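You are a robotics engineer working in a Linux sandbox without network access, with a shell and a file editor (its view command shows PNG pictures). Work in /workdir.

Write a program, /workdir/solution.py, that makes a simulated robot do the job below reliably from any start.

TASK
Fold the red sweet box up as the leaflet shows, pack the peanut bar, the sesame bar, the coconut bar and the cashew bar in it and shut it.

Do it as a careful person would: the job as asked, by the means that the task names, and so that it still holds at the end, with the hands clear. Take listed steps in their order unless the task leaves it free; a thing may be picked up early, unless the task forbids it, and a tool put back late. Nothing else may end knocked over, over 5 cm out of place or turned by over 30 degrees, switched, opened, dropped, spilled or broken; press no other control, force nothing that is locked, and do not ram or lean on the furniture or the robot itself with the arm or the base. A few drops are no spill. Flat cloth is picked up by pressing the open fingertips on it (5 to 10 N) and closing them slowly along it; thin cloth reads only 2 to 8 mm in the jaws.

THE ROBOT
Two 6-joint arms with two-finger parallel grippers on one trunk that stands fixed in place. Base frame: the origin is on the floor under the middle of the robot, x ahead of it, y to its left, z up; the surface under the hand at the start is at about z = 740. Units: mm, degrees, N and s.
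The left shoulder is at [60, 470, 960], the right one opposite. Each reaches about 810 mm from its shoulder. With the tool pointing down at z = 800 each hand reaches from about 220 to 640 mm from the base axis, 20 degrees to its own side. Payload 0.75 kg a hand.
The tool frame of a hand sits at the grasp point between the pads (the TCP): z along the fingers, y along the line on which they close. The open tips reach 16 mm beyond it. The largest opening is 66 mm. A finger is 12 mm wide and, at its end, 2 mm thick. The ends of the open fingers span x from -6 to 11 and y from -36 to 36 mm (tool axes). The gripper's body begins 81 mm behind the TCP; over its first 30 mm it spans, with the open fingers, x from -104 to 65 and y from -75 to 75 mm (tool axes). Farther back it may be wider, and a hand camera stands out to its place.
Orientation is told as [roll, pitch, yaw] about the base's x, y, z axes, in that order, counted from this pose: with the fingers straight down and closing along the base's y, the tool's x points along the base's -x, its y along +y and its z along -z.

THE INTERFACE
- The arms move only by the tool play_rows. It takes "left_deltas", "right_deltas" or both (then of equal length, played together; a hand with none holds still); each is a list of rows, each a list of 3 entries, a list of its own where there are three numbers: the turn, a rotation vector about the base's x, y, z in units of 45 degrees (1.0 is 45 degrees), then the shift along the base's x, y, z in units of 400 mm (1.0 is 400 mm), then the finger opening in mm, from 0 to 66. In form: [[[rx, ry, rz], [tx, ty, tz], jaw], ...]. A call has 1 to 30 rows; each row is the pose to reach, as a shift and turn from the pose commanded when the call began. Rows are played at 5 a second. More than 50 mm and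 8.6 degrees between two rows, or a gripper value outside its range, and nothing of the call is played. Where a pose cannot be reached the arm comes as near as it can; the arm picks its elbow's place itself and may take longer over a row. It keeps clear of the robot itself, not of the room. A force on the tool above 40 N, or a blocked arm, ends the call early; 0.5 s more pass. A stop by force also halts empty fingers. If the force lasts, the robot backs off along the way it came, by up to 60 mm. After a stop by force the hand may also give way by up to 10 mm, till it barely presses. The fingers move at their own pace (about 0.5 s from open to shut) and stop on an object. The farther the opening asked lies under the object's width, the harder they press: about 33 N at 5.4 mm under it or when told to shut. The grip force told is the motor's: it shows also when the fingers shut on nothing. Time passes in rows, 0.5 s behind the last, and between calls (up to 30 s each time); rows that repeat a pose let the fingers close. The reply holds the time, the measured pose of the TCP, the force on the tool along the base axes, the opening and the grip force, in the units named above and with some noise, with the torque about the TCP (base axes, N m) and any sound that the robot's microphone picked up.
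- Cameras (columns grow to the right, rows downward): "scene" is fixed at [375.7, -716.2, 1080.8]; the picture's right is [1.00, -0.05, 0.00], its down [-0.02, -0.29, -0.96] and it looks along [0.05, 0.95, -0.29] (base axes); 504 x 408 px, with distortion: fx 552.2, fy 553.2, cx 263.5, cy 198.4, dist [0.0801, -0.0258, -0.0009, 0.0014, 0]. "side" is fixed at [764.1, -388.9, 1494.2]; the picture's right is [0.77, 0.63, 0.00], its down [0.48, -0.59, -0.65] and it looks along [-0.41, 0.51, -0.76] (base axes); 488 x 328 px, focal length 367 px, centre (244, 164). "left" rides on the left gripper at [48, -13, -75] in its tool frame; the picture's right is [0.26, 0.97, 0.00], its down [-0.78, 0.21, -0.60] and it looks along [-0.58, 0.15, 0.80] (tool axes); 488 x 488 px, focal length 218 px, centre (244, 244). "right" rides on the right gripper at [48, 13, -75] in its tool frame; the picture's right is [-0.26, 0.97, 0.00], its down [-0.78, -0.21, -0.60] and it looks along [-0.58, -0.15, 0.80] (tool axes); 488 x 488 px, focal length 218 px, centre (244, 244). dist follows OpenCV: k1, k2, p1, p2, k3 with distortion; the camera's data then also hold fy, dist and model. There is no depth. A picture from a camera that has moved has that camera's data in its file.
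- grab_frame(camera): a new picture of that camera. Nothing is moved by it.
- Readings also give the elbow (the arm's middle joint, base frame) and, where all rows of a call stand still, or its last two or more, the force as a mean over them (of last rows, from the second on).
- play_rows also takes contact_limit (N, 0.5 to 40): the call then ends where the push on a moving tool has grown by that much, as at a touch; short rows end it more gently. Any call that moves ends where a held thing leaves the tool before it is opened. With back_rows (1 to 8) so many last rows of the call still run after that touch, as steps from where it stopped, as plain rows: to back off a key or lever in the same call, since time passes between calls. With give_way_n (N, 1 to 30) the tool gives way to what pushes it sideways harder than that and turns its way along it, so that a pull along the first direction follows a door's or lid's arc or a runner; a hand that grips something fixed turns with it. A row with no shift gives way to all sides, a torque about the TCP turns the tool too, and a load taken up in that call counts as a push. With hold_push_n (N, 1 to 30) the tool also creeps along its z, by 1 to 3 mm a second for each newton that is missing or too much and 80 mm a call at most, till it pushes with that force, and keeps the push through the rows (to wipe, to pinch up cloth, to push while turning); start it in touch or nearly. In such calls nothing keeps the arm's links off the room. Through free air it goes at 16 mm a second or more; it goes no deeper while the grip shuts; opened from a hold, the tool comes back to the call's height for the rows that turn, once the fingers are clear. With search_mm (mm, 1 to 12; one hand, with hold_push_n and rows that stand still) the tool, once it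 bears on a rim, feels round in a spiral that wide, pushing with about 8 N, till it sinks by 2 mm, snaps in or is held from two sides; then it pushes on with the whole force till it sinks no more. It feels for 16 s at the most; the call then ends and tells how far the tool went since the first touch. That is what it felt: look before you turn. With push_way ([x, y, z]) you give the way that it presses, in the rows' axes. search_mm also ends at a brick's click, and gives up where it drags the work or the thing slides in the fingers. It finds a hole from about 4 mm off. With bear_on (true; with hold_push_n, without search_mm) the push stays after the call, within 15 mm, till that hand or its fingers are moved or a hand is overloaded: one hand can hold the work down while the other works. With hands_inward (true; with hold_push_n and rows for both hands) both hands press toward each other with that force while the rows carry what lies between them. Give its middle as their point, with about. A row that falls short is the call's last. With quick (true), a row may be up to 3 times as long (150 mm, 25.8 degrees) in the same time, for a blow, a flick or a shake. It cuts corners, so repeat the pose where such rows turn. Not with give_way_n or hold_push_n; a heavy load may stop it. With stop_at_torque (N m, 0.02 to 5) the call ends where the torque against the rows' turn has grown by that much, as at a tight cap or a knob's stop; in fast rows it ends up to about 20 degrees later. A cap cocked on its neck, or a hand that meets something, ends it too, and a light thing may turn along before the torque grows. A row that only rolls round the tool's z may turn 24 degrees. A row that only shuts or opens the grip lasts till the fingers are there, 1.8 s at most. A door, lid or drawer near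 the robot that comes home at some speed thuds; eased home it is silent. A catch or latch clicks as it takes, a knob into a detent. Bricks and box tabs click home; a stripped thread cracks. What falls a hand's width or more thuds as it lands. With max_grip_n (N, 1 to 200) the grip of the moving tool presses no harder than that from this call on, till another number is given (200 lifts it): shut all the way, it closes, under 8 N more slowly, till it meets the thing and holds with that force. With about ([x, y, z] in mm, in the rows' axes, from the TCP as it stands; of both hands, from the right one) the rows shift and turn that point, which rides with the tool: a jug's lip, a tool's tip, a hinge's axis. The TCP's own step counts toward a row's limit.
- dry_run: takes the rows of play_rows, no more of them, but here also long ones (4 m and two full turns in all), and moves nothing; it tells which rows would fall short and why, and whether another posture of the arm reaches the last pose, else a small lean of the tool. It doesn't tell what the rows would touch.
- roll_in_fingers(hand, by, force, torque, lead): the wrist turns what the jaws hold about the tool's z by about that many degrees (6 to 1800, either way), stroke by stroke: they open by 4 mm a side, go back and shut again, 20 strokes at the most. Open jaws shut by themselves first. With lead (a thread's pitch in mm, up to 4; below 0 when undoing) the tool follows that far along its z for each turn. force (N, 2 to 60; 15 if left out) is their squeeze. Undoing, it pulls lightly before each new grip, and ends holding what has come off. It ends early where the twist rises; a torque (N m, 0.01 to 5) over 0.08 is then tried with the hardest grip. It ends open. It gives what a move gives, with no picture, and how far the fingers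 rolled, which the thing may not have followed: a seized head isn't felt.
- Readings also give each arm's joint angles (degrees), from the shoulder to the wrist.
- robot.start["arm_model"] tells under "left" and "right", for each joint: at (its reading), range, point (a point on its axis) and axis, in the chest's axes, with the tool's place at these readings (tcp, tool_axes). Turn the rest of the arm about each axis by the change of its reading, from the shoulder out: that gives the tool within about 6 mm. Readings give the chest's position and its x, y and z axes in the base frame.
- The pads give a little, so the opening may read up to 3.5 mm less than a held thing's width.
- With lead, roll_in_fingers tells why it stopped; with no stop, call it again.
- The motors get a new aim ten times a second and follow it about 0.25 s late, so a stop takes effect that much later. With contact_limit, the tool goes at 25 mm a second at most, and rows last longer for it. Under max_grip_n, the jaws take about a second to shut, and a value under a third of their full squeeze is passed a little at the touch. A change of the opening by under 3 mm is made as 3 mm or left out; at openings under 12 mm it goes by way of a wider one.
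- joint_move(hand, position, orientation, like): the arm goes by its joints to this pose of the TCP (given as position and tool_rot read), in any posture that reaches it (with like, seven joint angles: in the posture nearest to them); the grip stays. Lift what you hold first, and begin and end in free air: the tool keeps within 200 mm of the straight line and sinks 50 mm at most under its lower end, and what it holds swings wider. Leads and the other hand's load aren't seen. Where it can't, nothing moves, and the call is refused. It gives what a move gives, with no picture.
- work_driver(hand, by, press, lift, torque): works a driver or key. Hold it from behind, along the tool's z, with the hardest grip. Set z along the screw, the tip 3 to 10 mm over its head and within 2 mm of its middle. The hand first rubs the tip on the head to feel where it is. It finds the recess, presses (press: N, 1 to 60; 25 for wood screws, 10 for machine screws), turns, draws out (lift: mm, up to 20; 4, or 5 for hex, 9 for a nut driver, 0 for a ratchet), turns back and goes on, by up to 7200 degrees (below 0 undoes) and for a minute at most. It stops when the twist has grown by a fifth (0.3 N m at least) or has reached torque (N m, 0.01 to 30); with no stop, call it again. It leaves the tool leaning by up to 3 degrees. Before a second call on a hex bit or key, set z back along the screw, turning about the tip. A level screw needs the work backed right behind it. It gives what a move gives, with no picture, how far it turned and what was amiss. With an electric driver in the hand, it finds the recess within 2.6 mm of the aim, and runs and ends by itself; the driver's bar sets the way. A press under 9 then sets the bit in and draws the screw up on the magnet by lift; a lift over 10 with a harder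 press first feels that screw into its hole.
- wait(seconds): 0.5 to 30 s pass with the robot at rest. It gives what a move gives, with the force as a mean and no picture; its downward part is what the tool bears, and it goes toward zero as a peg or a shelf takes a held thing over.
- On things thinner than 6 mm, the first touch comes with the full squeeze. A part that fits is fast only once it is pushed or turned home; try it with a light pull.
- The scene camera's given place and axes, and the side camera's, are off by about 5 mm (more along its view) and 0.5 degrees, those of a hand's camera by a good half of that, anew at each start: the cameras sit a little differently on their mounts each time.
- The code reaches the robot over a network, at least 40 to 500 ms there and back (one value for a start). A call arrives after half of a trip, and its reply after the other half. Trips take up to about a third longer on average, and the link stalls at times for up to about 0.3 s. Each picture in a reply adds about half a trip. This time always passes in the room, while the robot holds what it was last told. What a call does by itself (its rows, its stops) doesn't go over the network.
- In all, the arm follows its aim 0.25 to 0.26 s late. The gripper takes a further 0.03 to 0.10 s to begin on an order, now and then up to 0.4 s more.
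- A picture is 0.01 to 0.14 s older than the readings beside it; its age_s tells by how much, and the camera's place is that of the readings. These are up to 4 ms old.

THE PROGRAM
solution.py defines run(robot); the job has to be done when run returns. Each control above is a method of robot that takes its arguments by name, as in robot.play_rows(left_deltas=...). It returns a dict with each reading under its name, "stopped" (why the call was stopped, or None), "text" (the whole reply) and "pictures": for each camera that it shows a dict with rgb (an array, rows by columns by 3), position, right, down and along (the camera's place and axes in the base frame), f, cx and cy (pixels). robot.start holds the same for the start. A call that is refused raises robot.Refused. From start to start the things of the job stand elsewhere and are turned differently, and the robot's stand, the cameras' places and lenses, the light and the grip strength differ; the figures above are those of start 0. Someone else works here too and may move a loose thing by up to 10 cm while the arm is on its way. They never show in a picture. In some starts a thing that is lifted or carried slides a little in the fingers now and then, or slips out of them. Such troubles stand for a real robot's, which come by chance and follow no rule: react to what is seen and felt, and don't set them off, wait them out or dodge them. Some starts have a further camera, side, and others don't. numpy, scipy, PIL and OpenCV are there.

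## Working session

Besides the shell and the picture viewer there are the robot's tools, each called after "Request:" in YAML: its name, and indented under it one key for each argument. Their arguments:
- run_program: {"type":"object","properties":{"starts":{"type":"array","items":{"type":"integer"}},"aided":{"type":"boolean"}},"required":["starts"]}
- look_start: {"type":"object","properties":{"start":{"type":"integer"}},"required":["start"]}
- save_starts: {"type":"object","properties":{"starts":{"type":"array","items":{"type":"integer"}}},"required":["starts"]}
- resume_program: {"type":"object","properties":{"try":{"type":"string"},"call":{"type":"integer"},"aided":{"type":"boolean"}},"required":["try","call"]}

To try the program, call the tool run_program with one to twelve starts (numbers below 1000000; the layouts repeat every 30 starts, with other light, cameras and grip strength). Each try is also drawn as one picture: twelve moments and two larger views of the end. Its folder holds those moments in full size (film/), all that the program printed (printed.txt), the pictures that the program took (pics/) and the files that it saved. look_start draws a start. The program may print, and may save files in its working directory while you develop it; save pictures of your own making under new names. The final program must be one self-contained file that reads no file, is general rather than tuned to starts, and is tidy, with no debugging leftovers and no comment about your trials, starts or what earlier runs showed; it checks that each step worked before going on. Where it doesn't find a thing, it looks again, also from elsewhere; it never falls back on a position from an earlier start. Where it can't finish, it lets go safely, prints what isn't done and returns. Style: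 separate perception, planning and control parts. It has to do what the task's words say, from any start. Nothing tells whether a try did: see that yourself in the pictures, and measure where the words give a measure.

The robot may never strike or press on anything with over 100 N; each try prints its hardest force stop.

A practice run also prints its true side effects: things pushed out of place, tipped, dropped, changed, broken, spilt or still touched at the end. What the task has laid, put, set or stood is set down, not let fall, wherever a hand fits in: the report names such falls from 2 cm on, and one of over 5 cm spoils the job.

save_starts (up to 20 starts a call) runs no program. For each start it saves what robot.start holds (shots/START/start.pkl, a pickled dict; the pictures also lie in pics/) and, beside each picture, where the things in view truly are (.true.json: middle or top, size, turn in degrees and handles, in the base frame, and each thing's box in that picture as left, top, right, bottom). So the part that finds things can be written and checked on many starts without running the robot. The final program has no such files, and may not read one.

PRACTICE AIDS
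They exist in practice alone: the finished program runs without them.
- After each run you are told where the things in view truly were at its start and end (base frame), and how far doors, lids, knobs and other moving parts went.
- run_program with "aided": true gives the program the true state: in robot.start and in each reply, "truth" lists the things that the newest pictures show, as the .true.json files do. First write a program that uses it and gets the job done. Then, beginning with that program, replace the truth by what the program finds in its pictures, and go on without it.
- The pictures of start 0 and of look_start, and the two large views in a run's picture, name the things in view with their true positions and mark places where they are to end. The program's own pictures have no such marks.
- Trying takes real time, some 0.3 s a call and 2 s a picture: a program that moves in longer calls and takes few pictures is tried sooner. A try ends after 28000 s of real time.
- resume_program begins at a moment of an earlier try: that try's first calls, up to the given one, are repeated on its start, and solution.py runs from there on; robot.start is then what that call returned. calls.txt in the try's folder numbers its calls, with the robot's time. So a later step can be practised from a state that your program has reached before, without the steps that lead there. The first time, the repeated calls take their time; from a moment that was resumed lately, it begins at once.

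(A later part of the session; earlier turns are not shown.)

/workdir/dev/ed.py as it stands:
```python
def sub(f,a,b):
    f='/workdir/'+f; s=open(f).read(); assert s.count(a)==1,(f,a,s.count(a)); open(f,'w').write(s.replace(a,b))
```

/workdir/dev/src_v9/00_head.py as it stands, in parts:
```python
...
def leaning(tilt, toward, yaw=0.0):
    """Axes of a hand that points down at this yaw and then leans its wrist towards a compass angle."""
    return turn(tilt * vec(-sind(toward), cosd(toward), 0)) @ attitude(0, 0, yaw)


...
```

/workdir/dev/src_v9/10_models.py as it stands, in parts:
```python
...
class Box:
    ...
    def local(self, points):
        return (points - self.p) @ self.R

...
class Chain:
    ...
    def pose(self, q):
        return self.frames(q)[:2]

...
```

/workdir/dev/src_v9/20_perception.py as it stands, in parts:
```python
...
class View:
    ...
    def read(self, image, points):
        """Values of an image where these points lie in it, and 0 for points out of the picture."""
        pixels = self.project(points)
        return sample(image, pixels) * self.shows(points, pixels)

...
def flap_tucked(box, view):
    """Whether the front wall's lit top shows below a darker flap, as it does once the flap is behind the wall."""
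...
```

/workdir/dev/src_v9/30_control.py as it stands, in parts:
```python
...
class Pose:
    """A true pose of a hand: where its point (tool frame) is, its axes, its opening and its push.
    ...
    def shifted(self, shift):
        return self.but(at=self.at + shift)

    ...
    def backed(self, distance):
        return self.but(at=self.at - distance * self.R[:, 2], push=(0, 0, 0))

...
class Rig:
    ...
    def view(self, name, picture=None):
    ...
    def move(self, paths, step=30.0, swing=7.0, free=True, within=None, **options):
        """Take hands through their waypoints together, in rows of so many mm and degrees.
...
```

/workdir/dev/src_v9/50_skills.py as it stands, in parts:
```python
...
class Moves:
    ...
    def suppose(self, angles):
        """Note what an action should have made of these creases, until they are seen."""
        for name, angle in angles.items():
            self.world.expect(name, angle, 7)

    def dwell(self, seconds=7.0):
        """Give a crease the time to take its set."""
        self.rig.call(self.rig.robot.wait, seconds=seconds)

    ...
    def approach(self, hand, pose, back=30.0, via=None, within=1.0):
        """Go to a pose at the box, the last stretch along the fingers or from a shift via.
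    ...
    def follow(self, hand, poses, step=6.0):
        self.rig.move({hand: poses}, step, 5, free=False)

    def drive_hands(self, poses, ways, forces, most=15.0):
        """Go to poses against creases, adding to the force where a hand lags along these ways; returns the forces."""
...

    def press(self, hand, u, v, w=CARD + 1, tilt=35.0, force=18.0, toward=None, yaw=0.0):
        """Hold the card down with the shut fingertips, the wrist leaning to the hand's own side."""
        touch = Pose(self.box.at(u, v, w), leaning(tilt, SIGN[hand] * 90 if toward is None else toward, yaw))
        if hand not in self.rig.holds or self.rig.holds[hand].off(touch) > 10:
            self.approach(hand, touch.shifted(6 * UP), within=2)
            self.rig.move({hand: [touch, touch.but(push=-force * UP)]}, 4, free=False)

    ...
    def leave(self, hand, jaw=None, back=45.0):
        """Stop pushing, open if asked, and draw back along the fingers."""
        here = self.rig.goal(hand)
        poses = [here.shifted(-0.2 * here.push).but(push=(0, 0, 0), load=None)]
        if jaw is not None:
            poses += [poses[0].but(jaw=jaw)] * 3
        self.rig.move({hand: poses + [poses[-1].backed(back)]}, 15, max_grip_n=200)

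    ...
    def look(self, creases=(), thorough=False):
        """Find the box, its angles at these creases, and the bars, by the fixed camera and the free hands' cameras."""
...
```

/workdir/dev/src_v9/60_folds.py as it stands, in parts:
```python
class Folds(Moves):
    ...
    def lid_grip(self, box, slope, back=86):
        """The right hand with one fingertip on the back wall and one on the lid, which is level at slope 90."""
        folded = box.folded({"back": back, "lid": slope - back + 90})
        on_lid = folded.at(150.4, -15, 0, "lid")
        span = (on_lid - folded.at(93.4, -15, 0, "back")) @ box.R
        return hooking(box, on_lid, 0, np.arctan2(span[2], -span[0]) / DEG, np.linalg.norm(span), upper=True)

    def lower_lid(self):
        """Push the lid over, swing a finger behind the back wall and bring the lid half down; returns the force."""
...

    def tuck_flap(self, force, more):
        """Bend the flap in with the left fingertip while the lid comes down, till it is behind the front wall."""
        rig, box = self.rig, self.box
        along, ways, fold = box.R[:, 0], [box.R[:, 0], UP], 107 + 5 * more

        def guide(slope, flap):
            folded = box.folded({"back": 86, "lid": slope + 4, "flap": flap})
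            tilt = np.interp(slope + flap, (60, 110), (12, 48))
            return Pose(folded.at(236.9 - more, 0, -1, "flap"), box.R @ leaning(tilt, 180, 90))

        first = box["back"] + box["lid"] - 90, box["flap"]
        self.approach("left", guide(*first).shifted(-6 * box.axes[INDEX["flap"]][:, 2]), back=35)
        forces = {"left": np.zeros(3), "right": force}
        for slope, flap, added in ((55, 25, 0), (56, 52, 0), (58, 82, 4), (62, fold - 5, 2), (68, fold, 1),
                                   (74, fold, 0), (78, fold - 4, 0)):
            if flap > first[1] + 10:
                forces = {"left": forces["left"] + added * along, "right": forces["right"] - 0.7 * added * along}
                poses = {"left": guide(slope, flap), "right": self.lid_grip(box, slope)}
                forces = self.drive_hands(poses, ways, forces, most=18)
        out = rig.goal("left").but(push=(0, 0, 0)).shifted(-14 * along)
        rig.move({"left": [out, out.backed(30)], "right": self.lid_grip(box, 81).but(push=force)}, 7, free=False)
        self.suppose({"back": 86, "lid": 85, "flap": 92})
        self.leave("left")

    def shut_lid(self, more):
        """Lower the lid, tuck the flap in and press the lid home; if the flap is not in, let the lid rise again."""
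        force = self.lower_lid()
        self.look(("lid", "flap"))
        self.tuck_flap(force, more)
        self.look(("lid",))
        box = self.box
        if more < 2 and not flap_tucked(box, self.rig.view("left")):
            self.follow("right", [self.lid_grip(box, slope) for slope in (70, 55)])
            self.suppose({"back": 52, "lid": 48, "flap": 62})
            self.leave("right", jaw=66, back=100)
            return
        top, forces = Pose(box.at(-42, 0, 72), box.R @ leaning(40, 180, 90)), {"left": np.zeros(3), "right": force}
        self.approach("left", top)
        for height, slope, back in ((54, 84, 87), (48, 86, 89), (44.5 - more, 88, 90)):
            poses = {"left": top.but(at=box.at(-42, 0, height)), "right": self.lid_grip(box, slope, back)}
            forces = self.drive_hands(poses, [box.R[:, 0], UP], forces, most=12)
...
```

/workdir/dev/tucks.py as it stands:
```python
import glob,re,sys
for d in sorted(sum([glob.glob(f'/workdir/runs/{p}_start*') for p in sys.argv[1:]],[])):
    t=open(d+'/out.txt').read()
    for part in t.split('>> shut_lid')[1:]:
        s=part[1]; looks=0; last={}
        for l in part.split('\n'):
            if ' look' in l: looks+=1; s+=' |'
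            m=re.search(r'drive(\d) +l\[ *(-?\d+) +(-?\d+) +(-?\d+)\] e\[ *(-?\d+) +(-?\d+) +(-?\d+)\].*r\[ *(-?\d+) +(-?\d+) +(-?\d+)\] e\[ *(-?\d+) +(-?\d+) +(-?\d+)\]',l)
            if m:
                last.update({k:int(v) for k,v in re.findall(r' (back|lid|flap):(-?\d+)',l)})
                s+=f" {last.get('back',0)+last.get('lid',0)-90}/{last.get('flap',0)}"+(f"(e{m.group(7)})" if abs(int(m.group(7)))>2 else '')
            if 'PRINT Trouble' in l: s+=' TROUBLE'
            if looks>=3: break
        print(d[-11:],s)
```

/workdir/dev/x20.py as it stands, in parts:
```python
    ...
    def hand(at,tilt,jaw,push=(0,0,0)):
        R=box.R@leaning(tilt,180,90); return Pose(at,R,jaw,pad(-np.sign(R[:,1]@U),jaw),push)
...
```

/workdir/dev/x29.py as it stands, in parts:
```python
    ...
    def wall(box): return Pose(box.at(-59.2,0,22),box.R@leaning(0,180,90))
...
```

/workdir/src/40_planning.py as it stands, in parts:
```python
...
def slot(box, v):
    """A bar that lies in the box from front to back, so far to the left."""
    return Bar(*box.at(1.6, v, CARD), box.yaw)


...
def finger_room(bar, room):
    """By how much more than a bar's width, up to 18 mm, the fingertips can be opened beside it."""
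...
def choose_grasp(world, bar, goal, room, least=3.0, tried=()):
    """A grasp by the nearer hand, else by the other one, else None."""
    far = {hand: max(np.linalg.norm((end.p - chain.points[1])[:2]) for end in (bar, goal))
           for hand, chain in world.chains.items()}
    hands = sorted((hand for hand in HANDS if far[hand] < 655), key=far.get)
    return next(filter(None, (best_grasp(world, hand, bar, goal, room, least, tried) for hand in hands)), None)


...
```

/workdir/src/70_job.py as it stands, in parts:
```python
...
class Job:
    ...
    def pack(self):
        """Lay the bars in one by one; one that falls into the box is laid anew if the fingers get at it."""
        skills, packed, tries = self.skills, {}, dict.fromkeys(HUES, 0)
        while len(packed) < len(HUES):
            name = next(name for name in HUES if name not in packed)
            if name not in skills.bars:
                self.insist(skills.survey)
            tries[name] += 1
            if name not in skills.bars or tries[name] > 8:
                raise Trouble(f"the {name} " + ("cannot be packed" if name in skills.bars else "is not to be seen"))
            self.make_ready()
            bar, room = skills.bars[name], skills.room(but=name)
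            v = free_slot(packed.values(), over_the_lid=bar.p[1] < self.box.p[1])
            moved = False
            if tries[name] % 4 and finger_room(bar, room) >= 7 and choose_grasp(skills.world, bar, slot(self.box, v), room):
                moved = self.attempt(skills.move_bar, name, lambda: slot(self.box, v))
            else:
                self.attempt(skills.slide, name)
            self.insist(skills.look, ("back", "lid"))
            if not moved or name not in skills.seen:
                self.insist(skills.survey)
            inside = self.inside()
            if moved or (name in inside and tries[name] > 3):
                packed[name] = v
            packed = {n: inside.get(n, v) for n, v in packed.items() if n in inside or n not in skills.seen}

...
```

```bash
cd /workdir && python3 dev/tucks.py 063 2>&1 | head -70; cat dev/dbg.py
```

```text
063_start46 0 | 59/82 64/93 70/95 79/91(e-3) 80/91 | 84/90 88/88 91/86 |
063_start48 0 | 57/86 64/93 74/79 74/74(e8) 75/72(e14) | |
063_start48 1 | 58/77 63/103 69/109 74/109 79/109 | 85/89 89/87 91/85 |
063_start50 0 | 60/79 64/86 70/88 75/92 80/91(e-3) | 86/89 89/87 90/86 |
063_start51 0 | 58/94 60/103 72/100 77/96 80/91 | 85/89 90/86 90/86 |
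063_start53 0 | 57/92 60/106 69/105 75/101 80/98 | 87/89 88/88 90/86 |
063_start55 0 | 59/86 61/98 70/98 78/102 80/102 | 84/90 89/87 90/86 |
063_start56 0 | 58/85 64/95 70/95 80/91 82/91 | 85/89 89/87 91/86 |
063_start57 0 | 60/81 64/95 70/96 73/99 76/96 | 85/89 89/87 91/85 |
063_start59 0 | 60/85 64/90 73/92(e-3) 74/101 78/102 | 85/89 89/87 91/86 |
063_start62 0 | 59/81 63/93 74/84 73/99 77/100 | 84/89 89/87 91/86 |
063_start70 0 | 59/83 63/93 75/90 75/102 78/100 | 87/88 89/87 90/86 |
063_start74 0 | 60/81 63/98 68/100 75/98(e-3) 79/91 | 84/89 89/87 91/86 |
import pickle,time,traceback,base64
np.set_printoptions(precision=1,suppress=True,linewidth=220)
def log(*a): open('out.txt','a').write(' '.join(f'{x:.1f}' if isinstance(x,float) else str(x) for x in a)+'\n')
def print(*a): log('PRINT',*a)
SHORT={'front wall':'front','wall top':'top','inner wall':'inner','back wall':'back','lid flap':'flap','left lid wing':'left wing','right lid wing':'right wing'}
def ab(n): return ''.join(w[0] for w in n.split()) if ' ' in n else n
def swap(n): return ' '.join(OTHER.get(w,w) for w in n.split())
class D: last=None; spy=None; job=None; mirrored=False; k=0; skip=0; state=None; stop_at=None; save=True; override=None; t0=time.process_time(); verbose=True; y0=0; limit=1e9; calibrated=lambda S:None
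class Stop(BaseException): pass
class Spy:
    """wraps the real robot: counts calls, keeps truth, logs odd lines"""
    def __init__(s,robot,n=0): s.r=robot; s.start=robot.start; s.Refused=robot.Refused; s.n=n; s.T={}; s.t=0; s.note(robot.start); D.spy=s
    def note(s,r):
        s.t=r.get('time_s',s.t)
        for t in r.get('truth') or []:
            n=t['name'].replace('red sweet box','').strip(); n=SHORT.get(n,n) or 'box'; s.T[n]=dict(t,n=s.n)
    def __getattr__(s,k):
        def f(**a):
            if s.t>D.limit: raise Stop()
            try: r=getattr(s.r,k)(**a)
            except s.Refused as e: s.n+=1; log('  !refused',s.n,str(e)[:200]); raise
            s.n+=1; s.note(r)
            ex=[l[:110] for l in r['text'].split('\n') if l and not l.startswith(('time_s','left_','right_','chest','left joints allow','right joints allow','taken','stops so far'))]
            if r['stopped'] and 'left the tool' in r['stopped'] and not any('ound' in l for l in ex): log('  !slip',s.n)
            elif ex or r['stopped']: log('  !call',s.n,(r['stopped'] or '')[:90],[l for l in ex if not l.startswith('stopped in')])
            return r
        return f
def truth(since=None):
    """angles, box (x,y,yaw), bars, in the program's frame, from replies since this call"""
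    s=D.spy; since=s.n if since is None else since; m=-1 if D.mirrored else 1; T={n:t for n,t in s.T.items() if t['n']>=since}
    A={(swap(n) if D.mirrored else n):t['now'] for n,t in T.items() if n in PANELS and 'now' in t}
    b=T.get('box'); box=b and (b['centre'][0],m*b['centre'][1],m*wrap(b['yaw']+90),b.get('tilt'))
    return A,box,{n:(t['centre'][0],m*t['centre'][1],t['centre'][2],m*t['yaw'],t.get('tilt')) for n,t in T.items() if n in HUES}
def tr(since=None):
    A,b,_=truth(since); return ' '.join(f'{ab(n)}:{A[n]:.0f}' for n in PANELS if abs(A.get(n,0))>0.7)+(f' box({b[0]:.0f},{b[1]:.0f},{b[2]:.0f})'+(f' TILT{b[3]}' if b[3] else '') if b else '')
def compare(S,since,tag):
    A,b,bars=truth(since); B=S.box; s=''
    for n in list(PANELS)[1:]:
        if abs(B[n])>2 or abs(A.get(n,0))>2:
            e=B[n]-A[n] if n in A else 0
            if n in ('top','inner') and 'top' in A and 'inner' in A: e=(B['curl']-A['top']-A['inner'])*(n=='inner')
            s+=f' {ab(n)}:{B[n]:.0f}'+(f'/{A[n]:.0f}'+'!'*int(abs(e)>6) if n in A else '')
    s+=f' box({B.p[0]:.0f},{B.p[1]:.0f},{B.yaw:.0f})'+(f'/({b[0]:.0f},{b[1]:.0f},{b[2]:.0f})' if b else '')
    for n,bar in S.bars.items():
        if n in bars:
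            t=bars[n]; e=np.hypot(bar.p[0]-t[0],bar.p[1]-t[1]); a=wrap(bar.yaw-t[3],180)
            if e>6 or abs(a)>8 or t[4]: s+=f' {n[:4]}!{e:.0f}mm,{a:.0f}deg,tilt{t[4]}'
    s+=''.join(f' {n[:4]}?' for n in HUES if n not in S.seen)
    log(D.spy.n,tag,s)
    if D.override:
        for n,a in A.items():
            if n!='base' and abs(B[n]-a)>D.override and not (n in('top','inner') and abs(B['curl']-A.get('top',B['top'])-A.get('inner',B['inner']))<D.override): S.world.expect(n,a,1); log('   override',n)
def show(rig,tag=''):
    s=''; B=rig.world.box
    for h in HANDS:
        g=rig.goal(h); p=rig.pose(h,g.point)
        if h in rig.holds and not (g.push[2]<-15 and g.jaw==0 and np.linalg.norm(p.at-g.at)<4): s+=f" {h[0]}{np.int32(B.local(p.at))} e{np.int32(np.round((p.at-g.at)@B.R))} p{np.int32(g.push@B.R)} f{np.int32(rig.arms[h].force@B.R)} g{rig.arms[h].gap:.0f}"
    if D.verbose: log('   ',D.spy.n,tag,s,tr())
def around(cls,name):
    def deco(f):
        old=getattr(cls,name)
        def g(self,*a,**k): return f(lambda:old(self,*a,**k),self,*a,**k)
        g.__name__=name; setattr(cls,name,g)
    return deco
def plain(o):
    if isinstance(o,(Pose,Bar,Chain,Arm,World,Station,Box)): return ('@',type(o).__name__,plain(o.__dict__))
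    if isinstance(o,dict): return {k:plain(v) for k,v in o.items()}
    if isinstance(o,list): return [plain(v) for v in o]
    return o
def unplain(o):
    if isinstance(o,tuple) and len(o)==3 and isinstance(o[0],str) and o[0]=='@':
        C=globals()[o[1]]; x=Bar(0,0,0,o[2]['yaw'],o[2].get('pitch',0),o[2].get('roll',0)) if C is Bar else Box(o[2]['state']) if C is Box else C.__new__(C); x.__dict__.update(unplain(o[2])); return x
    if isinstance(o,dict): return {k:unplain(v) for k,v in o.items()}
    if isinstance(o,list): return [unplain(v) for v in o]
    return o
def checkpoint(job):
    S=job.skills; r=S.rig
    if D.save: pickle.dump(plain(dict(n=D.spy.n,k=D.k,y0=D.y0,mirrored=D.mirrored,job={k:v for k,v in job.__dict__.items() if k!='skills'},skills={k:v for k,v in S.__dict__.items() if k not in('rig','world')},rig={k:v for k,v in r.__dict__.items() if k not in('robot','reply')})),open(f'{D.spy.n}.ck','wb'))
def apply_state(job,d):
    d=unplain(pickle.loads(d)); job.__dict__.update(d['job']); job.skills.__dict__.update(d['skills']); job.skills.rig.__dict__.update(d['rig']); job.skills.world=job.skills.rig.world
@around(Job,'__init__')
def _(go,job,robot): D.mirrored=isinstance(robot,Mirror); go(); D.job=job; log('mirrored',D.mirrored)
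def stage(go,job,name):
    if name==D.last:
        if D.k<D.skip: return
        log('=== again'); return go()
    D.k+=1; D.last=name
    if D.k<D.skip: return
    if D.k==D.skip: apply_state(job,D.state)
    if D.stop_at and D.k>=D.stop_at: checkpoint(job); raise Stop()
    log(f'=== {D.k} {name} n={D.spy.n} t={D.spy.t:.0f} cpu={time.process_time()-D.t0:.0f}'); return go()
@around(Job,'achieve')
def _(go,job,least,action,*a,**k): return stage(go,job,action.__name__+' '+' '.join(map(str,a)))
@around(Job,'pack')
def _(go,job): return stage(go,job,'pack')
@around(Job,'attempt')
def _(go,job,action,*a):
    if action.__name__ in('look','survey'): return go()
    checkpoint(job); log(D.spy.n,'>>',action.__name__,*[x for x in a if isinstance(x,(str,int)) or np.size(x)==3]); return go()
@around(Moves,'get_bearings')
def _(go,S):
    if D.skip: return
    go(); D.y0=S.box.p[1]; compare(S,0,'bearings'); log('  errors',S.world.x[:6],S.world.x[18:24]); D.calibrated(S)
@around(Moves,'look')
def _(go,S,creases=(),thorough=False):
    n=D.spy.n+1; go(); compare(S,n,f'look{"+"*thorough} m{D.matches}')
@around(Moves,'survey')
def _(go,S,views=None):
    go(); log(D.spy.n,'survey',{n[:4]:(int(b.p[0]),int(b.p[1]),int(b.p[2]),int(b.yaw)) for n,b in S.bars.items()})
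    if any(b.fallen for b in S.bars.values()):
        bar_report(S,'fallen',{n:b for n,b in S.bars.items() if b.fallen and n==D.name})
    if D.save: pickle.dump(S.cluttered,open(f'clutter{D.spy.n}.pkl','wb'))
@around(World,'update')
def _(go,W,views,names):
    if D.save: pickle.dump(dict(n=D.spy.n,ids=[v.id for v in views],names=names,x=W.x,cov=W.cov),open('updates.pkl','ab'))
    D.matches=go(); return D.matches
D.snap=()
def snap(S):
    if any(f.name in D.snap for f in traceback.extract_stack()):
        for c in ('scene',*HANDS): S.rig.view(c)
@around(Rig,'call')
def _(go,rig,control,**a):
    ok=go()
    if D.save: pickle.dump(dict(n=D.spy.n,stopped=rig.reply['stopped'],hands=[h for h in HANDS if h+'_deltas' in a],holds=list(rig.holds),arms={h:dict(q=x.q,force=x.force,torque=x.torque,command=x.command,offset=x.offset,gap=x.gap,grip=x.grip) for h,x in rig.arms.items()}),open('calls.pkl','ab'))
    return ok
D.trace=()
@around(Rig,'move')
def _(go,rig,*a,**k):
    go(); st=[f.name for f in traceback.extract_stack()]
    if any(n in D.trace for n in st) and not {'look','way','travel'}&set(st):
        for c in D.cams: rig.view(c)
        show(rig,'move')
D.cams=('scene','left','right')
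@around(Moves,'dwell')
def _(go,S,seconds=7): go(); show(S.rig,'dwell')
@around(Moves,'drive_hands')
def _(go,S,*a,**k):
    n=D.spy.n; f=go(); n=D.spy.n-n
    if any(x.name in D.snap for x in traceback.extract_stack()):
        for c in D.cams: S.rig.view(c)
    show(S.rig,f'drive{n}'); return f
@around(Moves,'follow')
def _(go,S,*a,**k):
    go()
    if D.verbose>1: show(S.rig,'follow'); snap(S)
D.drops=[]
@around(Rig,'_play')
def _(go,rig,rows,free,options):
    h=next(iter(rows)); w=rows[h]; st=[f.name for f in traceback.extract_stack()]
    if D.drops and free and w[-1].load is not None and 'bring' in st and 'lay_down' not in st and len(w)>2 and (D.drops[0] is None or D.drops[0][0]<1 or rig.world.box.local(w[-1].at)[0]>-60):
        d=D.drops.pop(0)
        if d:
            share,spin,shift=d; k=max(1,int(share*len(w))); p=w[k-1]; spin=p.R@vec(*spin); p2=p.turned(p.at,vec(*spin)).shifted(vec(*shift))
            if ease(rig.world,h,[p2],D.job.skills.room())<3: spin=-spin; p2=p.turned(p.at,vec(*spin)).shifted(vec(*shift))
            while np.abs(spin).max()>3 and ease(rig.world,h,[p2],D.job.skills.room())<3: spin=.85*vec(*spin); p2=p.turned(p.at,spin).shifted(vec(*shift))
            w[k:]=[p.toward(p2,x) for x in np.linspace(0,1,8)]+[p2.but(jaw=46)]*4+[p2.but(jaw=0)]*4
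            log('  DROP at',p2.at,'box',rig.world.box.local(p2.at),spin); go(); rig.reply['stopped']='left the tool'; return False
    return go()
def bar_report(S,tag,bars):
    T=truth(0)[2]
    log('  ',tag,*[f"{n[:4]} {np.int32(b.p+BAR_MIDDLE)} y{b.yaw:.0f} p{b.pitch:.0f} r{b.roll:.0f} / {np.int32(T[n][:3])} y{T[n][3]:.0f} t{T[n][4]}" for n,b in bars.items() if n in T])
@around(Skills,'hover')
def _(go,S,name,goal):
    D.name=name; g,b=go()
    if b.fallen: bar_report(S,f'{D.spy.n} hover {g.hand} open {g.opening}',{name:b})
    return g,b
D.views=0
@around(Rig,'view')
def _(go,rig,name,picture=None):
    v=go(); v.id=D.views; D.views+=1
    if D.save and D.job: pickle.dump(dict(id=v.id,name=name,pic=dict(rgb=np.ascontiguousarray(v.rgb),position=v.told_eye,right=v.told_R[:,0],down=v.told_R[:,1],along=v.told_R[:,2],f=v.focal[0],fy=v.focal[1],cx=v.centre[0]+.5,cy=v.centre[1]+.5,dist=v.dist),q=v.q,gap=v.gap,x=rig.world.x,cov=rig.world.cov,T=truth(),n=D.spy.n,qs={h:(a.q,a.gap) for h,a in rig.arms.items()},bars=plain(D.job.skills.bars),chains={h:a.chain.__dict__ for h,a in rig.arms.items()}),open('views.pkl','ab'))
    return v
def check_rows(rig,rows,free):
    W=rig.world; B=W.box; msg=''; bars=[b.outline() for b in D.job.skills.bars.values()]; tree=cKDTree(np.vstack(bars+[BALL]))
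    for h,ps in rows.items():
        q=rig.arms[h].q; worst={}; q4=999; o=OTHER[h]
        for k,p in enumerate(ps):
            q,miss=W.joints(h,p.tcp,p.R,q); q4=min(q4,abs(q[4]))
            if k%2 and k!=len(ps)-1: continue
            P=p.outline()
            d={'stand':np.maximum(P[:,0]-STAND_FRONT,P[:,2]-STAND_TOP).min()-8,'table':P[-len(GRIPPER):,2].min()-TABLE-10,'hand':cKDTree((rows[o][k] if o in rows else rig.goal(o)).outline()).query(P,distance_upper_bound=80)[0].min()-15,'leaflet':np.maximum(612+0.55*(P[:,2]-TABLE)-P[:,0],abs(P[:,1]-D.y0)-190).min()}
            if p.jaw!=52 and p.load is None and abs(p.jaw-BAR[1]-7)>.1 and not any(f.name=='move_bar' for f in traceback.extract_stack(limit=7)): d['bar']=tree.query(P,distance_upper_bound=30)[0].min()-5
            if free and k>2: d.update({n:x+1.4 for n,x in zip(PANELS,B.distances(P))})
            for n,x in d.items(): worst[n]=min(worst.get(n,1e9),x)
            m=np.minimum(q-W.chains[h].limits[0],W.chains[h].limits[1]-q); j=f'limit{m.argmin()}'; worst[j]=min(worst.get(j,1e9),m.min()-4)
        bad={ab(n):round(float(x)) for n,x in worst.items() if x<-.5}
        if q4<12: bad['q4']=round(q4)
        if bad: msg+=f' {h} {bad}'
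    if msg: log('   ? call',D.spy.n+1,[f.name for f in traceback.extract_stack() if f.name in vars(Folds) or f.name in vars(Moves) or f.name in vars(Skills)][-2:],msg)
_run=run
def run(robot):
    try:
        if CK and robot.start['time_s']>1:
            t=min(CK,key=lambda t:abs(t-robot.start['time_s'])); log('resumed at',robot.start['time_s'],'with',CK[t][0],t)
            D.state=base64.b64decode(CK[t][1]); d=pickle.loads(D.state); D.skip=d['k']; robot=Spy(robot,d['n'])
            robot.start={**pickle.loads(base64.b64decode(MODEL)),**robot.start}; D.y0=d.get('y0',0)
            job=Job(Mirror(robot) if d['mirrored'] else robot); apply_state(job,D.state); job.run(); log('DONE')
        else: _run(Spy(robot))
    except Stop: log('STOPPED as planned')
    except Trouble as t: log('TROUBLE',t)
    except Exception: log(''.join(traceback.format_exc().splitlines(True)[-12:]))
    log(f'END n={D.spy.n} t={D.spy.t:.0f} cpu={time.process_time()-D.t0:.0f}')
```

```bash
cd /workdir && for r in 063_start48 063_start55 063_start62; do echo == $r; awk '/>> shut_lid/{f=1} f' runs/$r/out.txt | grep -v '!slip' | sed -E 's/ (ls|rs|lfe|lbe|rfe|rbe|front|top|inner):-?[0-9]+(\/[0-9]+!?)?//g' | cut -c1-210 | head -32; done
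```

```text
== 063_start48
599 >> shut_lid 0
    607 follow  r[ 36 -17  82] e[-4 -3  3] p[-3  0  0] f[0 1 6] g66 back:91 lid:33 lw:94 rw:99 box(335,1,-82)
    608 drive1  r[ 28 -17  69] e[ 1 -2 -1] p[-2  0 -2] f[ 5 -2 -3] g54 back:91 lid:52 flap:61 lw:94 box(335,1,-82)
    609 dwell  r[ 28 -16  70] e[ 0 -1  0] p[-2  0 -2] f[ 2  0 -3] g54 back:91 lid:51 flap:61 lw:94 box(335,1,-82)
614 look m343  back:74/91! lid:68/48! flap:58/61 lw:101/94! rw:100/99 box(338,2,-82)/(335,4,-82) pean!7mm,1deg,tilt0 sesa!6mm,1deg,tilt0 coco!7mm,1deg,tilt0 pean? sesa? coco?
    620 drive4  l[-45   0  90] e[ 0  0 -1] p[0 0 0] f[1 0 2] g0 r[ 23 -15  71] e[-3 -1  3] p[ 0  0 -7] f[-1  2  0] g54 back:84 lid:63 flap:86 rw:99 box(335,6,-82)
    621 drive1  l[-43   1  79] e[0 2 0] p[2 0 0] f[-11  -5   6] g0 r[ 25 -16  64] e[ 1 -1 -1] p[ 0  0 -8] f[ 3 -2  0] g54 back:83 lid:71 flap:93 rw:98 box(336,3,-82)
    625 drive4  l[-46   2  66] e[-1  2 -1] p[3 0 2] f[-2  0  3] g0 r[ 24 -16  57] e[ 2 -1 -4] p[-1  0 -1] f[ 6 -2  3] g53 back:85 lid:79 flap:79 rw:98 box(337,-1,-83)
    629 drive4  l[-47   6  63] e[0 6 8] p[  9   0 -15] f[1 3 0] g0 r[ 24 -12  57] e[4 3 1] p[-8  0 -3] f[1 2 3] g52 back:85 lid:79 flap:74 box(341,-2,-83)
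    633 drive4  l[-47   6  62] e[ 2  6 14] p[  8   0 -15] f[0 0 8] g0 r[ 24 -12  56] e[5 3 4] p[-14   0 -10] f[11 -2 12] g51 back:85 lid:80 flap:72 rw:98 box(341,-2,-83)
639 look m274  back:88/88 lid:81/80 flap:92/61! lw:101/93! rw:100/98 box(342,-3,-84)/(340,-2,-83) pean? sesa? coco? cash?
    641 follow  r[43  0 72] e[16 14  2] p[0 0 0] f[0 1 4] g55 back:76 lid:59 flap:61 lw:93 rw:98 box(340,-2,-83)
648 look m501  back:54/52 lid:46/47 flap:62/61 lw:99/93! rw:100/98 box(342,-4,-84)/(340,-2,-83) pean?
657 look+ m719  back:53/52 lid:47/47 flap:62/61 lw:98/93 rw:100/98 box(342,-4,-84)/(340,-2,-83)
657 >> shut_lid 1
    665 follow  r[ 37 -19  80] e[-4 -4  2] p[-3  0  0] f[0 2 3] g66 back:73 lid:62 flap:61 rw:98 box(340,-2,-83)
    666 drive1  r[ 26 -17  68] e[-1 -3 -2] p[-2  0 -2] f[ 1  0 -4] g54 back:84 lid:64 flap:61 lw:92 box(340,-2,-83)
    667 dwell  r[ 26 -17  69] e[-1 -2 -1] p[-2  0 -2] f[ 0  0 -4] g54 back:85 lid:63 flap:61 lw:92 box(340,-2,-83)
672 look m338  back:80/85 lid:67/61 flap:52/61! lw:98/92 rw:100/98 box(342,-3,-83)/(340,-1,-83) pean? sesa? coco? cash?
    677 drive1  l[-44  -1  92] e[ 0 -1  0] p[4 0 0] f[-8 -3  4] g0 r[ 25 -16  69] e[-1 -1  1] p[-3  0 -1] f[ 4 -2 -3] g54 back:82 lid:66 flap:77 rw:98 box(340,-0,-83)
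    678 drive1  l[-41   0  80] e[0 0 1] p[5 0 0] f[-12  -3   6] g0 r[ 23 -16  66] e[-1 -1  1] p[-5  0 -2] f[ 5  0 -3] g54 back:83 lid:70 flap:103 rw:98 box(340,-0,-83)
    682 drive4  l[-44  -2  66] e[-1 -2 -2] p[6 0 2] f[-3  2  1] g0 r[ 20 -15  61] e[-2 -1  0] p[-2  0 -3] f[ 6 -5  7] g54 back:84 lid:75 flap:109 rw:98 box(340,-0,-83)
    683 drive1  l[-45   0  58] e[ 0 -1  2] p[6 0 3] f[-6  0  3] g0 r[ 19 -15  57] e[-1  0  1] p[-1  0 -2] f[  9 -10   7] g53 back:85 lid:79 flap:109 rw:97 box(341,-2,-84)
    685 drive2  l[-46  -1  49] e[ 2 -1  1] p[6 0 1] f[-2  1  4] g0 r[ 18 -15  53] e[-1  0  1] p[ 0  0 -3] f[ 5 -5  8] g52 back:86 lid:83 flap:109 box(341,-2,-84)
691 look m303  back:87/86 lid:84/85 flap:92/91 lw:98 rw:100/97 box(344,-4,-84)/(341,-2,-84) pean? sesa? coco? cash?
    697 drive1  l[-42   0  53] e[ 0  0 -1] p[0 0 0] f[0 0 4] g0 r[ 16 -16  48] e[-2 -1  0] p[-1  0 -1] f[ 8 -8  3] g51 back:86 lid:89 flap:89 box(341,-2,-84)
    698 drive1  l[-43   0  47] e[-1  0 -1] p[0 0 0] f[-1  0  4] g0 r[ 17 -15  46] e[ 1  0 -1] p[0 0 0] f[ 8 -7  2] g51 back:87 lid:92 flap:87 box(341,-2,-84)
    699 drive1  l[-43   0  43] e[-2  0  0] p[0 0 0] f[-3 -1  6] g0 r[ 15 -15  44] e[ 0  0 -1] p[0 0 0] f[ 6 -6  2] g51 back:87 lid:94 flap:85 box(341,-2,-84)
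    700 dwell  l[-43   0  42] e[-2  0 -1] p[0 0 0] f[-1  0  4] g0 r[ 14 -15  44] e[-1  0 -1] p[0 0 0] f[ 4 -3  2] g52 back:87 lid:94 flap:85 box(342,-2,-84)
710 look m632  back:88/87 lid:89/95! flap:54/85! lw:98/92! rw:100/97 box(343,-2,-84)/(341,-2,-84) pean? sesa? coco? cash?
PRINT The box is folded, packed and shut.
END n=710 t=1628 cpu=72
== 063_start55
618 >> shut_lid 0
    630 follow  r[ 36 -17  83] e[-5 -3  4] p[-3  0  0] f[0 2 5] g66 back:91 lid:33 lw:93 rw:96 box(334,-9,-82)
    631 drive1  r[ 26 -17  69] e[-1 -2 -1] p[-2  0 -2] f[ 4 -2 -4] g53 back:91 lid:54 flap:60 lw:93 box(334,-9,-82)
    632 dwell  r[ 25 -16  70] e[-2 -2  0] p[-2  0 -2] f[ 3 -1 -3] g53 back:91 lid:53 flap:60 lw:93 box(334,-9,-82)
637 look m347  back:82/91! lid:60/49! flap:54/60! lw:96/93 rw:99/96 box(341,-5,-82)/(334,-6,-82) pean!6mm,1deg,tilt0 sesa!7mm,0deg,tilt0 coco!7mm,0deg,tilt0 cash!7mm,1deg,tilt0 pean? sesa? coco?
    645 drive4  l[-45   0  90] e[ 0  0 -1] p[1 0 1] f[-3 -1  3] g0 r[ 24 -16  68] e[-2 -2  0] p[0 0 0] f[ 3 -4  3] g53 back:84 lid:65 flap:86 rw:96 box(335,-4,-82)
    649 drive4  l[-42   1  79] e[1 2 0] p[ 0  0 -1] f[-7 -2  5] g0 r[ 26 -12  67] e[2 2 2] p[-3  0 -4] f[5 1 0] g54 back:83 lid:68 flap:98 rw:95 box(337,-7,-82)
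    653 drive4  l[-47   1  65] e[-2  2 -2] p[4 0 3] f[-5  0  2] g0 r[ 22 -13  59] e[ 0  2 -1] p[-5  0 -4] f[ 9 -6  4] g54 back:84 lid:76 flap:98 rw:95 box(337,-7,-82)
    656 drive3  l[-47   3  56] e[1 3 1] p[ 7  0 -1] f[-7  2  6] g0 r[ 22 -14  55] e[ 2  1 -1] p[-6  0 -3] f[ 15 -10   5] g52 back:86 lid:82 flap:102 rw:94 box(338,-9,-83)
    657 drive1  l[-48   1  48] e[1 1 0] p[ 7  0 -1] f[-3  3  5] g0 r[ 20 -15  52] e[ 1  0 -1] p[-7  0 -2] f[15 -8  3] g52 back:86 lid:84 flap:102 rw:94 box(337,-9,-83)
663 look m297  back:87/86 lid:84/85 flap:92/90 lw:96 rw:99/94 box(340,-2,-84)/(334,-4,-84) pean!6mm,4deg,tilt0 sesa!10mm,2deg,tilt0 coco!7mm,3deg,tilt0 cash!8mm,3deg,tilt0 pean? sesa? coco? cash?
    667 drive1  l[-41   0  56] e[0 0 2] p[0 0 0] f[-1  0  4] g0 r[ 17 -16  48] e[ 0 -2  0] p[-1  0 -1] f[ 9 -8  3] g51 back:86 lid:88 flap:90 rw:94 box(334,-4,-84)
    668 drive1  l[-41   0  48] e[0 0 0] p[ 0  0 -1] f[-1  1  4] g0 r[ 16 -16  46] e[ 0 -2 -1] p[-1  0 -1] f[ 8 -7  2] g51 back:87 lid:92 flap:87 rw:94 box(334,-4,-84)
    669 drive1  l[-41   0  44] e[ 0 -1  0] p[ 0  0 -1] f[0 0 5] g0 r[ 15 -16  44] e[ 0 -2 -1] p[ 0  0 -1] f[11 -8  2] g52 back:87 lid:93 flap:86 rw:94 box(334,-4,-84)
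    670 dwell  l[-42   0  43] e[ 0 -1 -1] p[ 0  0 -1] f[0 1 3] g0 r[ 15 -16  44] e[ 0 -1 -1] p[ 0  0 -1] f[ 8 -6  3] g52 back:87 lid:94 flap:86 rw:94 box(334,-3,-84)
680 look m662  back:88/87 lid:88/95! flap:53/85! lw:96/92 rw:99/94 box(340,-0,-83)/(334,-3,-84) pean!7mm,3deg,tilt0 sesa!10mm,2deg,tilt0 coco!8mm,2deg,tilt0 cash!9mm,3deg,tilt0 pean? sesa? coco? cash?
PRINT The box is folded, packed and shut.
END n=680 t=1548 cpu=65
== 063_start62
634 >> shut_lid 0
    642 follow  r[ 37 -14  82] e[-4  0  4] p[-2  0  0] f[1 0 4] g66 back:91 lid:32 lw:97 box(342,0,-84)
    643 drive1  r[ 28 -14  68] e[ 1  1 -2] p[-2  0 -2] f[ 4  0 -3] g54 back:91 lid:52 flap:59 lw:97 box(342,0,-84)
    644 dwell  r[ 28 -13  70] e[0 1 0] p[-2  0 -2] f[ 2  0 -4] g54 back:91 lid:52 flap:59 lw:97 box(342,0,-84)
649 look m325  back:78/91! lid:63/48! flap:49/59! lw:102/97 rw:102/96 box(339,-0,-83)/(341,4,-83) coco!6mm,1deg,tilt0 pean? sesa?
    656 drive4  l[-46  -1  90] e[ 0 -1 -1] p[2 0 0] f[0 0 5] g0 r[ 24 -16  69] e[-2 -2  1] p[ 0  0 -5] f[-1  0 -1] g54 back:83 lid:66 flap:81 rw:96 box(342,5,-84)
    657 drive1  l[-42  -1  79] e[ 1 -2  0] p[4 0 0] f[-10  -4   7] g0 r[ 25 -15  64] e[ 1 -1 -1] p[ 0  0 -5] f[ 4 -3  0] g54 back:83 lid:70 flap:93 rw:96 box(341,2,-84)
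    661 drive4  l[-46   1  67] e[-1  1  0] p[4 0 0] f[-3  1  6] g0 r[ 24 -13  58] e[ 2  2 -3] p[-3  0  1] f[ 8 -5  0] g53 back:85 lid:79 flap:84 box(344,-1,-84)
    664 drive3  l[-48   0  54] e[-1  0 -1] p[5 0 0] f[-4  1  2] g0 r[ 19 -13  57] e[-1  1  1] p[-6  0 -1] f[10 -5  2] g52 back:85 lid:78 flap:99 box(344,2,-85)
    665 drive1  l[-48   0  49] e[1 0 1] p[5 0 0] f[-1  1  5] g0 r[ 18 -14  55] e[-1  1  2] p[-5  0 -1] f[ 9 -5  4] g52 back:86 lid:81 flap:100 box(344,2,-85)
671 look m348  back:87/86 lid:82/82 flap:92/91 lw:102/96! rw:102/95! box(341,0,-85)/(343,3,-85) sesa!7mm,1deg,tilt0 cash!7mm,2deg,tilt0 pean? sesa? coco? cash?
    676 drive1  l[-41   0  55] e[1 1 2] p[0 0 0] f[1 0 4] g0 r[ 16 -16  48] e[-2 -1  0] p[-2  0 -2] f[ 8 -6  2] g52 back:86 lid:88 flap:89 rw:95 box(343,4,-85)
    677 drive1  l[-42   0  48] e[0 1 0] p[ 0  0 -1] f[1 1 4] g0 r[ 15 -16  46] e[-1 -2 -1] p[-1  0 -1] f[ 7 -7  2] g51 back:87 lid:92 flap:87 rw:95 box(343,4,-85)
    678 drive1  l[-44   0  43] e[-2  0 -1] p[ 0  0 -1] f[-2  0  4] g0 r[ 15 -14  45] e[-1  0  0] p[ 0  0 -1] f[ 8 -8  2] g51 back:87 lid:94 flap:86 box(343,4,-85)
    679 dwell  l[-44   0  42] e[-2  0 -2] p[ 0  0 -1] f[-1 -1  4] g0 r[ 14 -14  45] e[-1  1  0] p[ 0  0 -1] f[ 6 -5  2] g52 back:87 lid:94 flap:85 box(343,4,-85)
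689 look m551  back:88/87 lid:92/95 flap:88/84 lw:102/96! rw:102/95! box(340,2,-85)/(343,4,-85) sesa!7mm,1deg,tilt0 coco!7mm,2deg,tilt0 cash!7mm,2deg,tilt0 pean? sesa? coco? cash?
PRINT The box is folded, packed and shut.
END n=689 t=1450 cpu=66
```

```bash
cd /workdir && python3 - <<'P'
import sys; sys.path.insert(0,'dev')
from ed import sub
s=open('src/60_folds.py').read()
i=s.index('    def tuck_flap(self')
new='''    def tuck_flap(self, force, more):
        """Bend the flap in with the left fingertip while the lid comes down; tells whether it got past the front wall."""
        rig, box = self.rig, self.box
        along, fold = box.R[:, 0], 110 + 4 * more

        def guide(slope, flap):
            folded = box.folded({"back": 86, "lid": slope + 4, "flap": flap})
            reach, tilt = np.interp(slope, (74, 78), (239, 237)), np.interp(slope + flap, (60, 110), (12, 48))
            return Pose(folded.at(reach, 0, -1, "flap"), box.R @ leaning(tilt, 180, 90))

        first = box["back"] + box["lid"] - 90, box["flap"]
        self.approach("left", guide(*first).shifted(-6 * box.axes[INDEX["flap"]][:, 2]), back=35)
        forces = {"left": np.zeros(3), "right": force}
        for slope, flap, added in ((55, 25, 0), (56, 52, 0), (58, 82, 4), (62, fold - 5, 2), (67, fold, 1),
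                                   (74, fold, 0), (78, fold - 6, 0)):
            if flap > first[1] + 10:
                forces = {"left": forces["left"] + added * along,
                          "right": (forces["right"] @ along - 0.7 * added) * along - 2 * UP}
                poses = {"left": guide(slope, flap), "right": self.lid_grip(box, slope)}
                forces = self.drive_hands(poses, [along, UP], forces, most=13)
                if self.held_up("left"):
                    return False
        out = rig.goal("left").but(push=(0, 0, 0)).shifted(-14 * along)
        rig.move({"left": [out, out.backed(30)], "right": self.lid_grip(box, 81).but(push=force)}, 7, free=False)
        self.suppose({"back": 86, "lid": 85, "flap": 92})
        self.leave("left")
        self.look(("lid",))
        return more > 1 or flap_tucked(self.box, rig.view("left"))

    def press_lid(self, force, more):
        """Press the lid down with both hands; tells whether it went home."""
        box = self.box
        top, forces = Pose(box.at(-42, 0, 76), box.R @ leaning(40, 180, 90)), {"left": np.zeros(3), "right": force}
        self.approach("left", top)
        for height, slope, back in ((63, 81, 86), (54, 84, 87), (48, 86, 89), (44.5 - more, 88, 90)):
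            if self.held_up("left"):
                return False
            poses = {"left": top.but(at=box.at(-42, 0, height)), "right": self.lid_grip(box, slope, back)}
            forces = self.drive_hands(poses, [box.R[:, 0], UP], forces, most=10)
        self.dwell()
        return True

    def reopen_lid(self):
        """Take the left hand out of the lid's way and let the lid rise under the right hand."""
        self.suppose({"back": 52, "lid": 48, "flap": 62})
        if self.box.local(self.rig.pose("left").at)[0] > -100:
            self.leave("left", back=70)
        self.follow("right", [self.lid_grip(self.box, slope) for slope in (70, 55)])
        self.leave("right", jaw=66, back=100)

    def shut_lid(self, more):
        """Lower the lid, tuck the flap in and press the lid home; if the flap is not in, let the lid rise again."""
        force, shut = self.lower_lid(), False
        try:
            self.look(("lid", "flap"))
            shut = self.tuck_flap(force, more) and self.press_lid(force, more)
        finally:
            if not shut:
                self.reopen_lid()
        if shut:
            self.suppose({"back": 89, "lid": 92, "flap": 88})
            self.leave("right", jaw=min(66, self.rig.goal("right").jaw + 6), back=25)
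            self.rig.move({"right": self.rig.goal("right").shifted(80 * self.box.R[:, 0] + 50 * UP)})
            self.leave("left", back=70)


'''
open('src/60_folds.py','w').write(s[:i]+new)
sub('src/50_skills.py','''    def press(self, hand, u, v''','''    def held_up(self, hand):
        """Whether something keeps a hand well above where it was told to be."""
        goal = self.rig.goal(hand)
        return self.rig.pose(hand, goal.point).at[2] > goal.at[2] + 5.5

    def press(self, hand, u, v''')
sub('src/70_job.py','''            moved = False
            if tries[name] % 4 and finger_room(bar, room) >= 7 and choose_grasp(skills.world, bar, slot(self.box, v), room):
''','''            moved, roomy = False, finger_room(bar, room) >= 7
            if tries[name] % 4 and roomy and choose_grasp(skills.world, bar, slot(self.box, v), room):
''')
P
tail -c 200 src/50_skills.py | cat -A | tail -4; awk 'length>120{print FILENAME": "FNR": "length}' src/*.py; cat dev/fake.py | head -150
```

```text
            world.absorb(closer, (16, 10, 6, 3, 3), fingers=True)$
        self.survey(views + [scene])$
$
$
src/60_folds.py: 347: 122
"""python3 dev/fake.py starts [render] [v] [stop=k]: the whole program on a kinematic stand-in"""
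exec(open('/workdir/dev/util.py').read())
import builtins
exec(compile(open('/workdir/dev/dbg.py').read(),'dbg','exec')); exec(open('/workdir/dev/render.py').read())
def log(*a): builtins.print(*[f'{x:.1f}' if isinstance(x,float) else x for x in a],flush=True)
CK=None; D.save=False; D.verbose=False; RENDER='render' in sys.argv
for a in sys.argv:
    if a.startswith('stop='): D.stop_at=int(a[5:])
Arm.give=lambda *a:2*np.eye(3); Arm.WEIGHT=0; Arm.FRICTION=np.zeros(6); Arm.STIFFNESS=np.ones(6)*1e9; Arm.learn=lambda *a:None
def mirror_box(b):
    s=b.state.copy(); s[[1,3,5]]*=-1
    return Box(s).folded({swap(n):b[n] for n in list(PANELS)[1:]})
def mirror_bar(b): return Bar(*FLIP*b.p,-b.yaw)
class Fake:
    class Refused(Exception): pass
    def __init__(s,n):
        d,s.ch,_,T=start_views(n%30 if n>=1000 else n); s.d=d; s.rows=0; s.t=0; s.pics=0; rng=np.random.default_rng(n); b=T['red sweet box']
        s.W=World(s.ch)
        if RENDER: s.W.x[:42]=rng.normal(size=42)*np.sqrt(np.diag(s.W.cov))[:42]*float(os.environ.get("ERR",1))
        s.box=FLAT.moved(b['centre'][0]-3,b['centre'][1],wrap(b['yaw']+90)); s.bars={k:Bar(*T[k]['centre'][:2],TABLE,T[k]['yaw']) for k in HUES}
        s.end=None
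        if n>=1000:
            while True:
                yaw=rng.uniform(-45,45) if n<2000 else rng.uniform(45,315); s.box=FLAT.moved(0,0,yaw); c=s.box.at(51,0); x,y=rng.uniform(345,440),rng.uniform(-90,140)
                s.box=FLAT.moved(x-c[0],y-c[1],yaw); r=s.box.rim()
                if r[:,0].min()>150 and r[:,0].max()<625: break
            s.end=375-y+rng.uniform(-45,45); s.bars={}
            for k,side in zip(HUES,(1,1,-1,-1)):
                while True:
                    b=Bar(rng.uniform(228,600),y+side*rng.uniform(190,335),TABLE,rng.uniform(-180,180)); o=b.outline()
                    if o[:,1].min()>-s.end+3 and o[:,1].max()<747-s.end and s.box.distances(o).min()>-1 and cKDTree(r).query(o)[0].min()>2 and all(cKDTree(x.outline()).query(o)[0].min()>25 for x in s.bars.values()): break
                s.bars[k]=b
            log('LAYOUT',np.int32(s.box.p[:2]),round(wrap(yaw)),[tuple(np.int32([*b.p[:2],b.yaw]).tolist()) for b in s.bars.values()],round(s.end))
        s.y0=s.box.p[1]; s.q={h:c.at.copy() for h,c in s.ch.items()}; s.cmd={h:c.pose(c.at) for h,c in s.ch.items()}; s.gap={h:66. for h in HANDS}; s.held={}
        s.start={**d,**s.reply()}
        s.start['pictures']={c:s.picture(c) for c in ('scene',*HANDS)} if RENDER else d['pictures']
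    def reply(s):
        r=dict(stopped=None,text='time_s',time_s=s.t,pictures={})
        for h in HANDS:
            p,R=s.ch[h].pose(s.q[h]); r.update({h+'_position':list(p),h+'_tool_rot':list(Rotation.from_matrix(R@DOWNWARD.T).as_euler('xyz',degrees=True)),h+'_force':[0,0,0],h+'_torque':[0,0,0],h+'_joint angles':list(np.insert(s.q[h],2,0)),h+'_finger_gap':s.gap[h],h+'_gripper_force':0})
        r['truth']=[dict(name=n,now=s.box[n]) for n in list(PANELS)[1:]]+[dict(name='red sweet box',centre=s.box.p,yaw=s.box.yaw-90)]+[dict(name=n,centre=b.p,yaw=b.yaw) for n,b in s.bars.items()]
        return r
    def picture(s,c):
        s.pics+=1; told=hand_pic(c,*s.ch[c].pose(s.q[c])) if c in HANDS else s.d['pictures'][c]
        if not RENDER: return dict(told,rgb=np.zeros((16,16,3),np.uint8))
        v=View(c,told); v.q=s.q.get(c); s.W.place(v)
        parts=[p for h in HANDS for p in s.W.parts(h,s.q[h],s.gap[h])[:2 if h==c else None]]
        return dict(told,rgb=render(dict(told,position=v.eye,right=v.R[:,0],down=v.R[:,1],along=v.R[:,2]),s.box,s.bars,parts)['rgb'])
    def grab_frame(s,camera): s.t+=.4; return dict(s.reply(),pictures={camera:s.picture(camera)})
    def wait(s,seconds): s.t+=seconds; return s.reply()
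    def play_rows(s,max_grip_n=None,**a):
        n={len(v) for v in a.values()}; assert len(n)==1 and 0<max(n)<=30,n; s.rows+=max(n); s.t+=max(n)/5+.9; json.dumps(a); s.sum=getattr(s,'sum',0)+sum(abs(vec(*r,*t,j)).sum() for v in a.values() for r,t,j in v)
        for h in HANDS:
            p0,R0=pp,Rp=s.cmd[h]
            for r,t,j in a.get(h+'_deltas',[]):
                p,R=p0+400*vec(*t),turn(45*vec(*r))@R0; s.q[h],miss=s.ch[h].solve(p,R,s.q[h]); assert 0<=j<=66,j; assert miss<4,miss
                assert np.linalg.norm(p-pp)<49.5 and np.linalg.norm(turn_of(R@Rp.T))<8.55
                pp,Rp=s.cmd[h]=p,R; P,A=s.W.tool(h,s.q[h])
                if h not in s.held and j<BAR[1]<s.gap[h]:
                    for k,b in s.bars.items():
                        if np.linalg.norm(P+A@TIP-b.p-7*UP)<14: s.held[h]=k,(b.p-P)@A,A.T@b.R
                if h in s.held:
                    k,o,M=s.held[h]; M=A@M; b=s.bars[k]=Bar(*P+A@o,np.arctan2(M[1,0],M[0,0])/DEG); s.high=max(getattr(s,'high',0),b.p[2]-TABLE)
                    if j>BAR[1]+3: del s.held[h]; log('   laid',k,b.p,round(b.yaw),'in box',s.box.local(b.p),'HIGH',round(s.high)); s.high=0; b.p[2]=TABLE+CARD*(abs(s.box.local(b.p)[:2])<(60,100)).all()
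                s.gap[h]=33 if h in s.held else j
        return s.reply()
def mine(): return mirror_box(F.box) if D.mirrored else F.box
def set_mine(b): F.box=mirror_box(b) if D.mirrored else b
def my_bars(): return {n:mirror_bar(b) if D.mirrored else Bar(*b.p,b.yaw) for n,b in F.bars.items()}
@around(Moves,'suppose')
def _(go,S,angles): go(); set_mine(mine().folded({n:a+(np.random.normal()*1.5 if RENDER and a<80 else 0) for n,a in angles.items()}))
@around(World,'assume')
def _(go,W,box,names=(),shift=5):
    go()
    if traceback.extract_stack(limit=4)[-3].name in('drag','carry'): set_mine(mine().moved(*box.state[[0,1,5]]))
@around(Rig,'_play')
def _(go,rig,rows,free,options): check_rows(rig,rows,free); return go()
def calibrated(S):
    out=[]
    for h in HANDS:
        H=OTHER[h] if D.mirrored else h; f=FLIP if D.mirrored else 1
        for P in (Pose(S.box.at(0,0,0),leaning(40,SIGN[h]*90)),Pose(S.box.at(0,SIGN[h]*100,20),leaning(0,0,90))):
            q=posture(S.world,h,P)
            if q is not None: p,R=F.W.tool(H,q); out.append(np.round(mine().local(f*(p+R@TIP))-S.box.local(P.at),1))
    log('  tip errors',*out)
D.calibrated=calibrated
if not RENDER:
    def oracle(W,*a,**k): W.x[W.PART['box']]=mine().state; D.matches=99; return 99
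    World.update=World.absorb=oracle
    def displaced(*a): return None
    def search_place(b,v): return b
    World.align=lambda *a:None
    def find_blank(views): return [mine() if D.job else F.box]
    def find_bar(box,views,name,near=None,least=0): b=my_bars()[name]; return b.facing((near or b).yaw)
    def bare_table(views,P,middle):
        END={0:275,1:275,3:275,4:325,5:325,6:227,7:275,8:275,9:227,10:380,11:275,12:325,13:325,14:375,15:325,16:275,17:430,18:275,19:227,20:380,21:275,22:430,23:325,24:227,25:325,26:325,27:325,28:227,29:325,2:380}
        NEAR={17:258,5:231,6:225,7:220,11:222,12:225,13:225}; y=P[...,1]*(-1 if D.mirrored else 1)
        b=mine(); e=F.end or END[n%30]; ok=(y>-e)&(y<750-e)&(P[...,0]>NEAR.get(n%30,208))&(P[...,0]<600)
        return ok&(cKDTree(np.vstack([b.rim(),patch(-140,240,-85,85)@b.R.T+b.p]+[x.outline() for x in my_bars().values()])).query(P)[0]>9)
    if 'v' not in sys.argv: compare=lambda *a:None
for n in map(int,sys.argv[1].split(',')):
    log('######## start',n); D.k=0; D.job=None; D.mirrored=False; D.t0=time.process_time(); F=Fake(n); run(F); log('rows',F.rows,'pictures',F.pics,'sum',f'{F.sum:.3f}')
```

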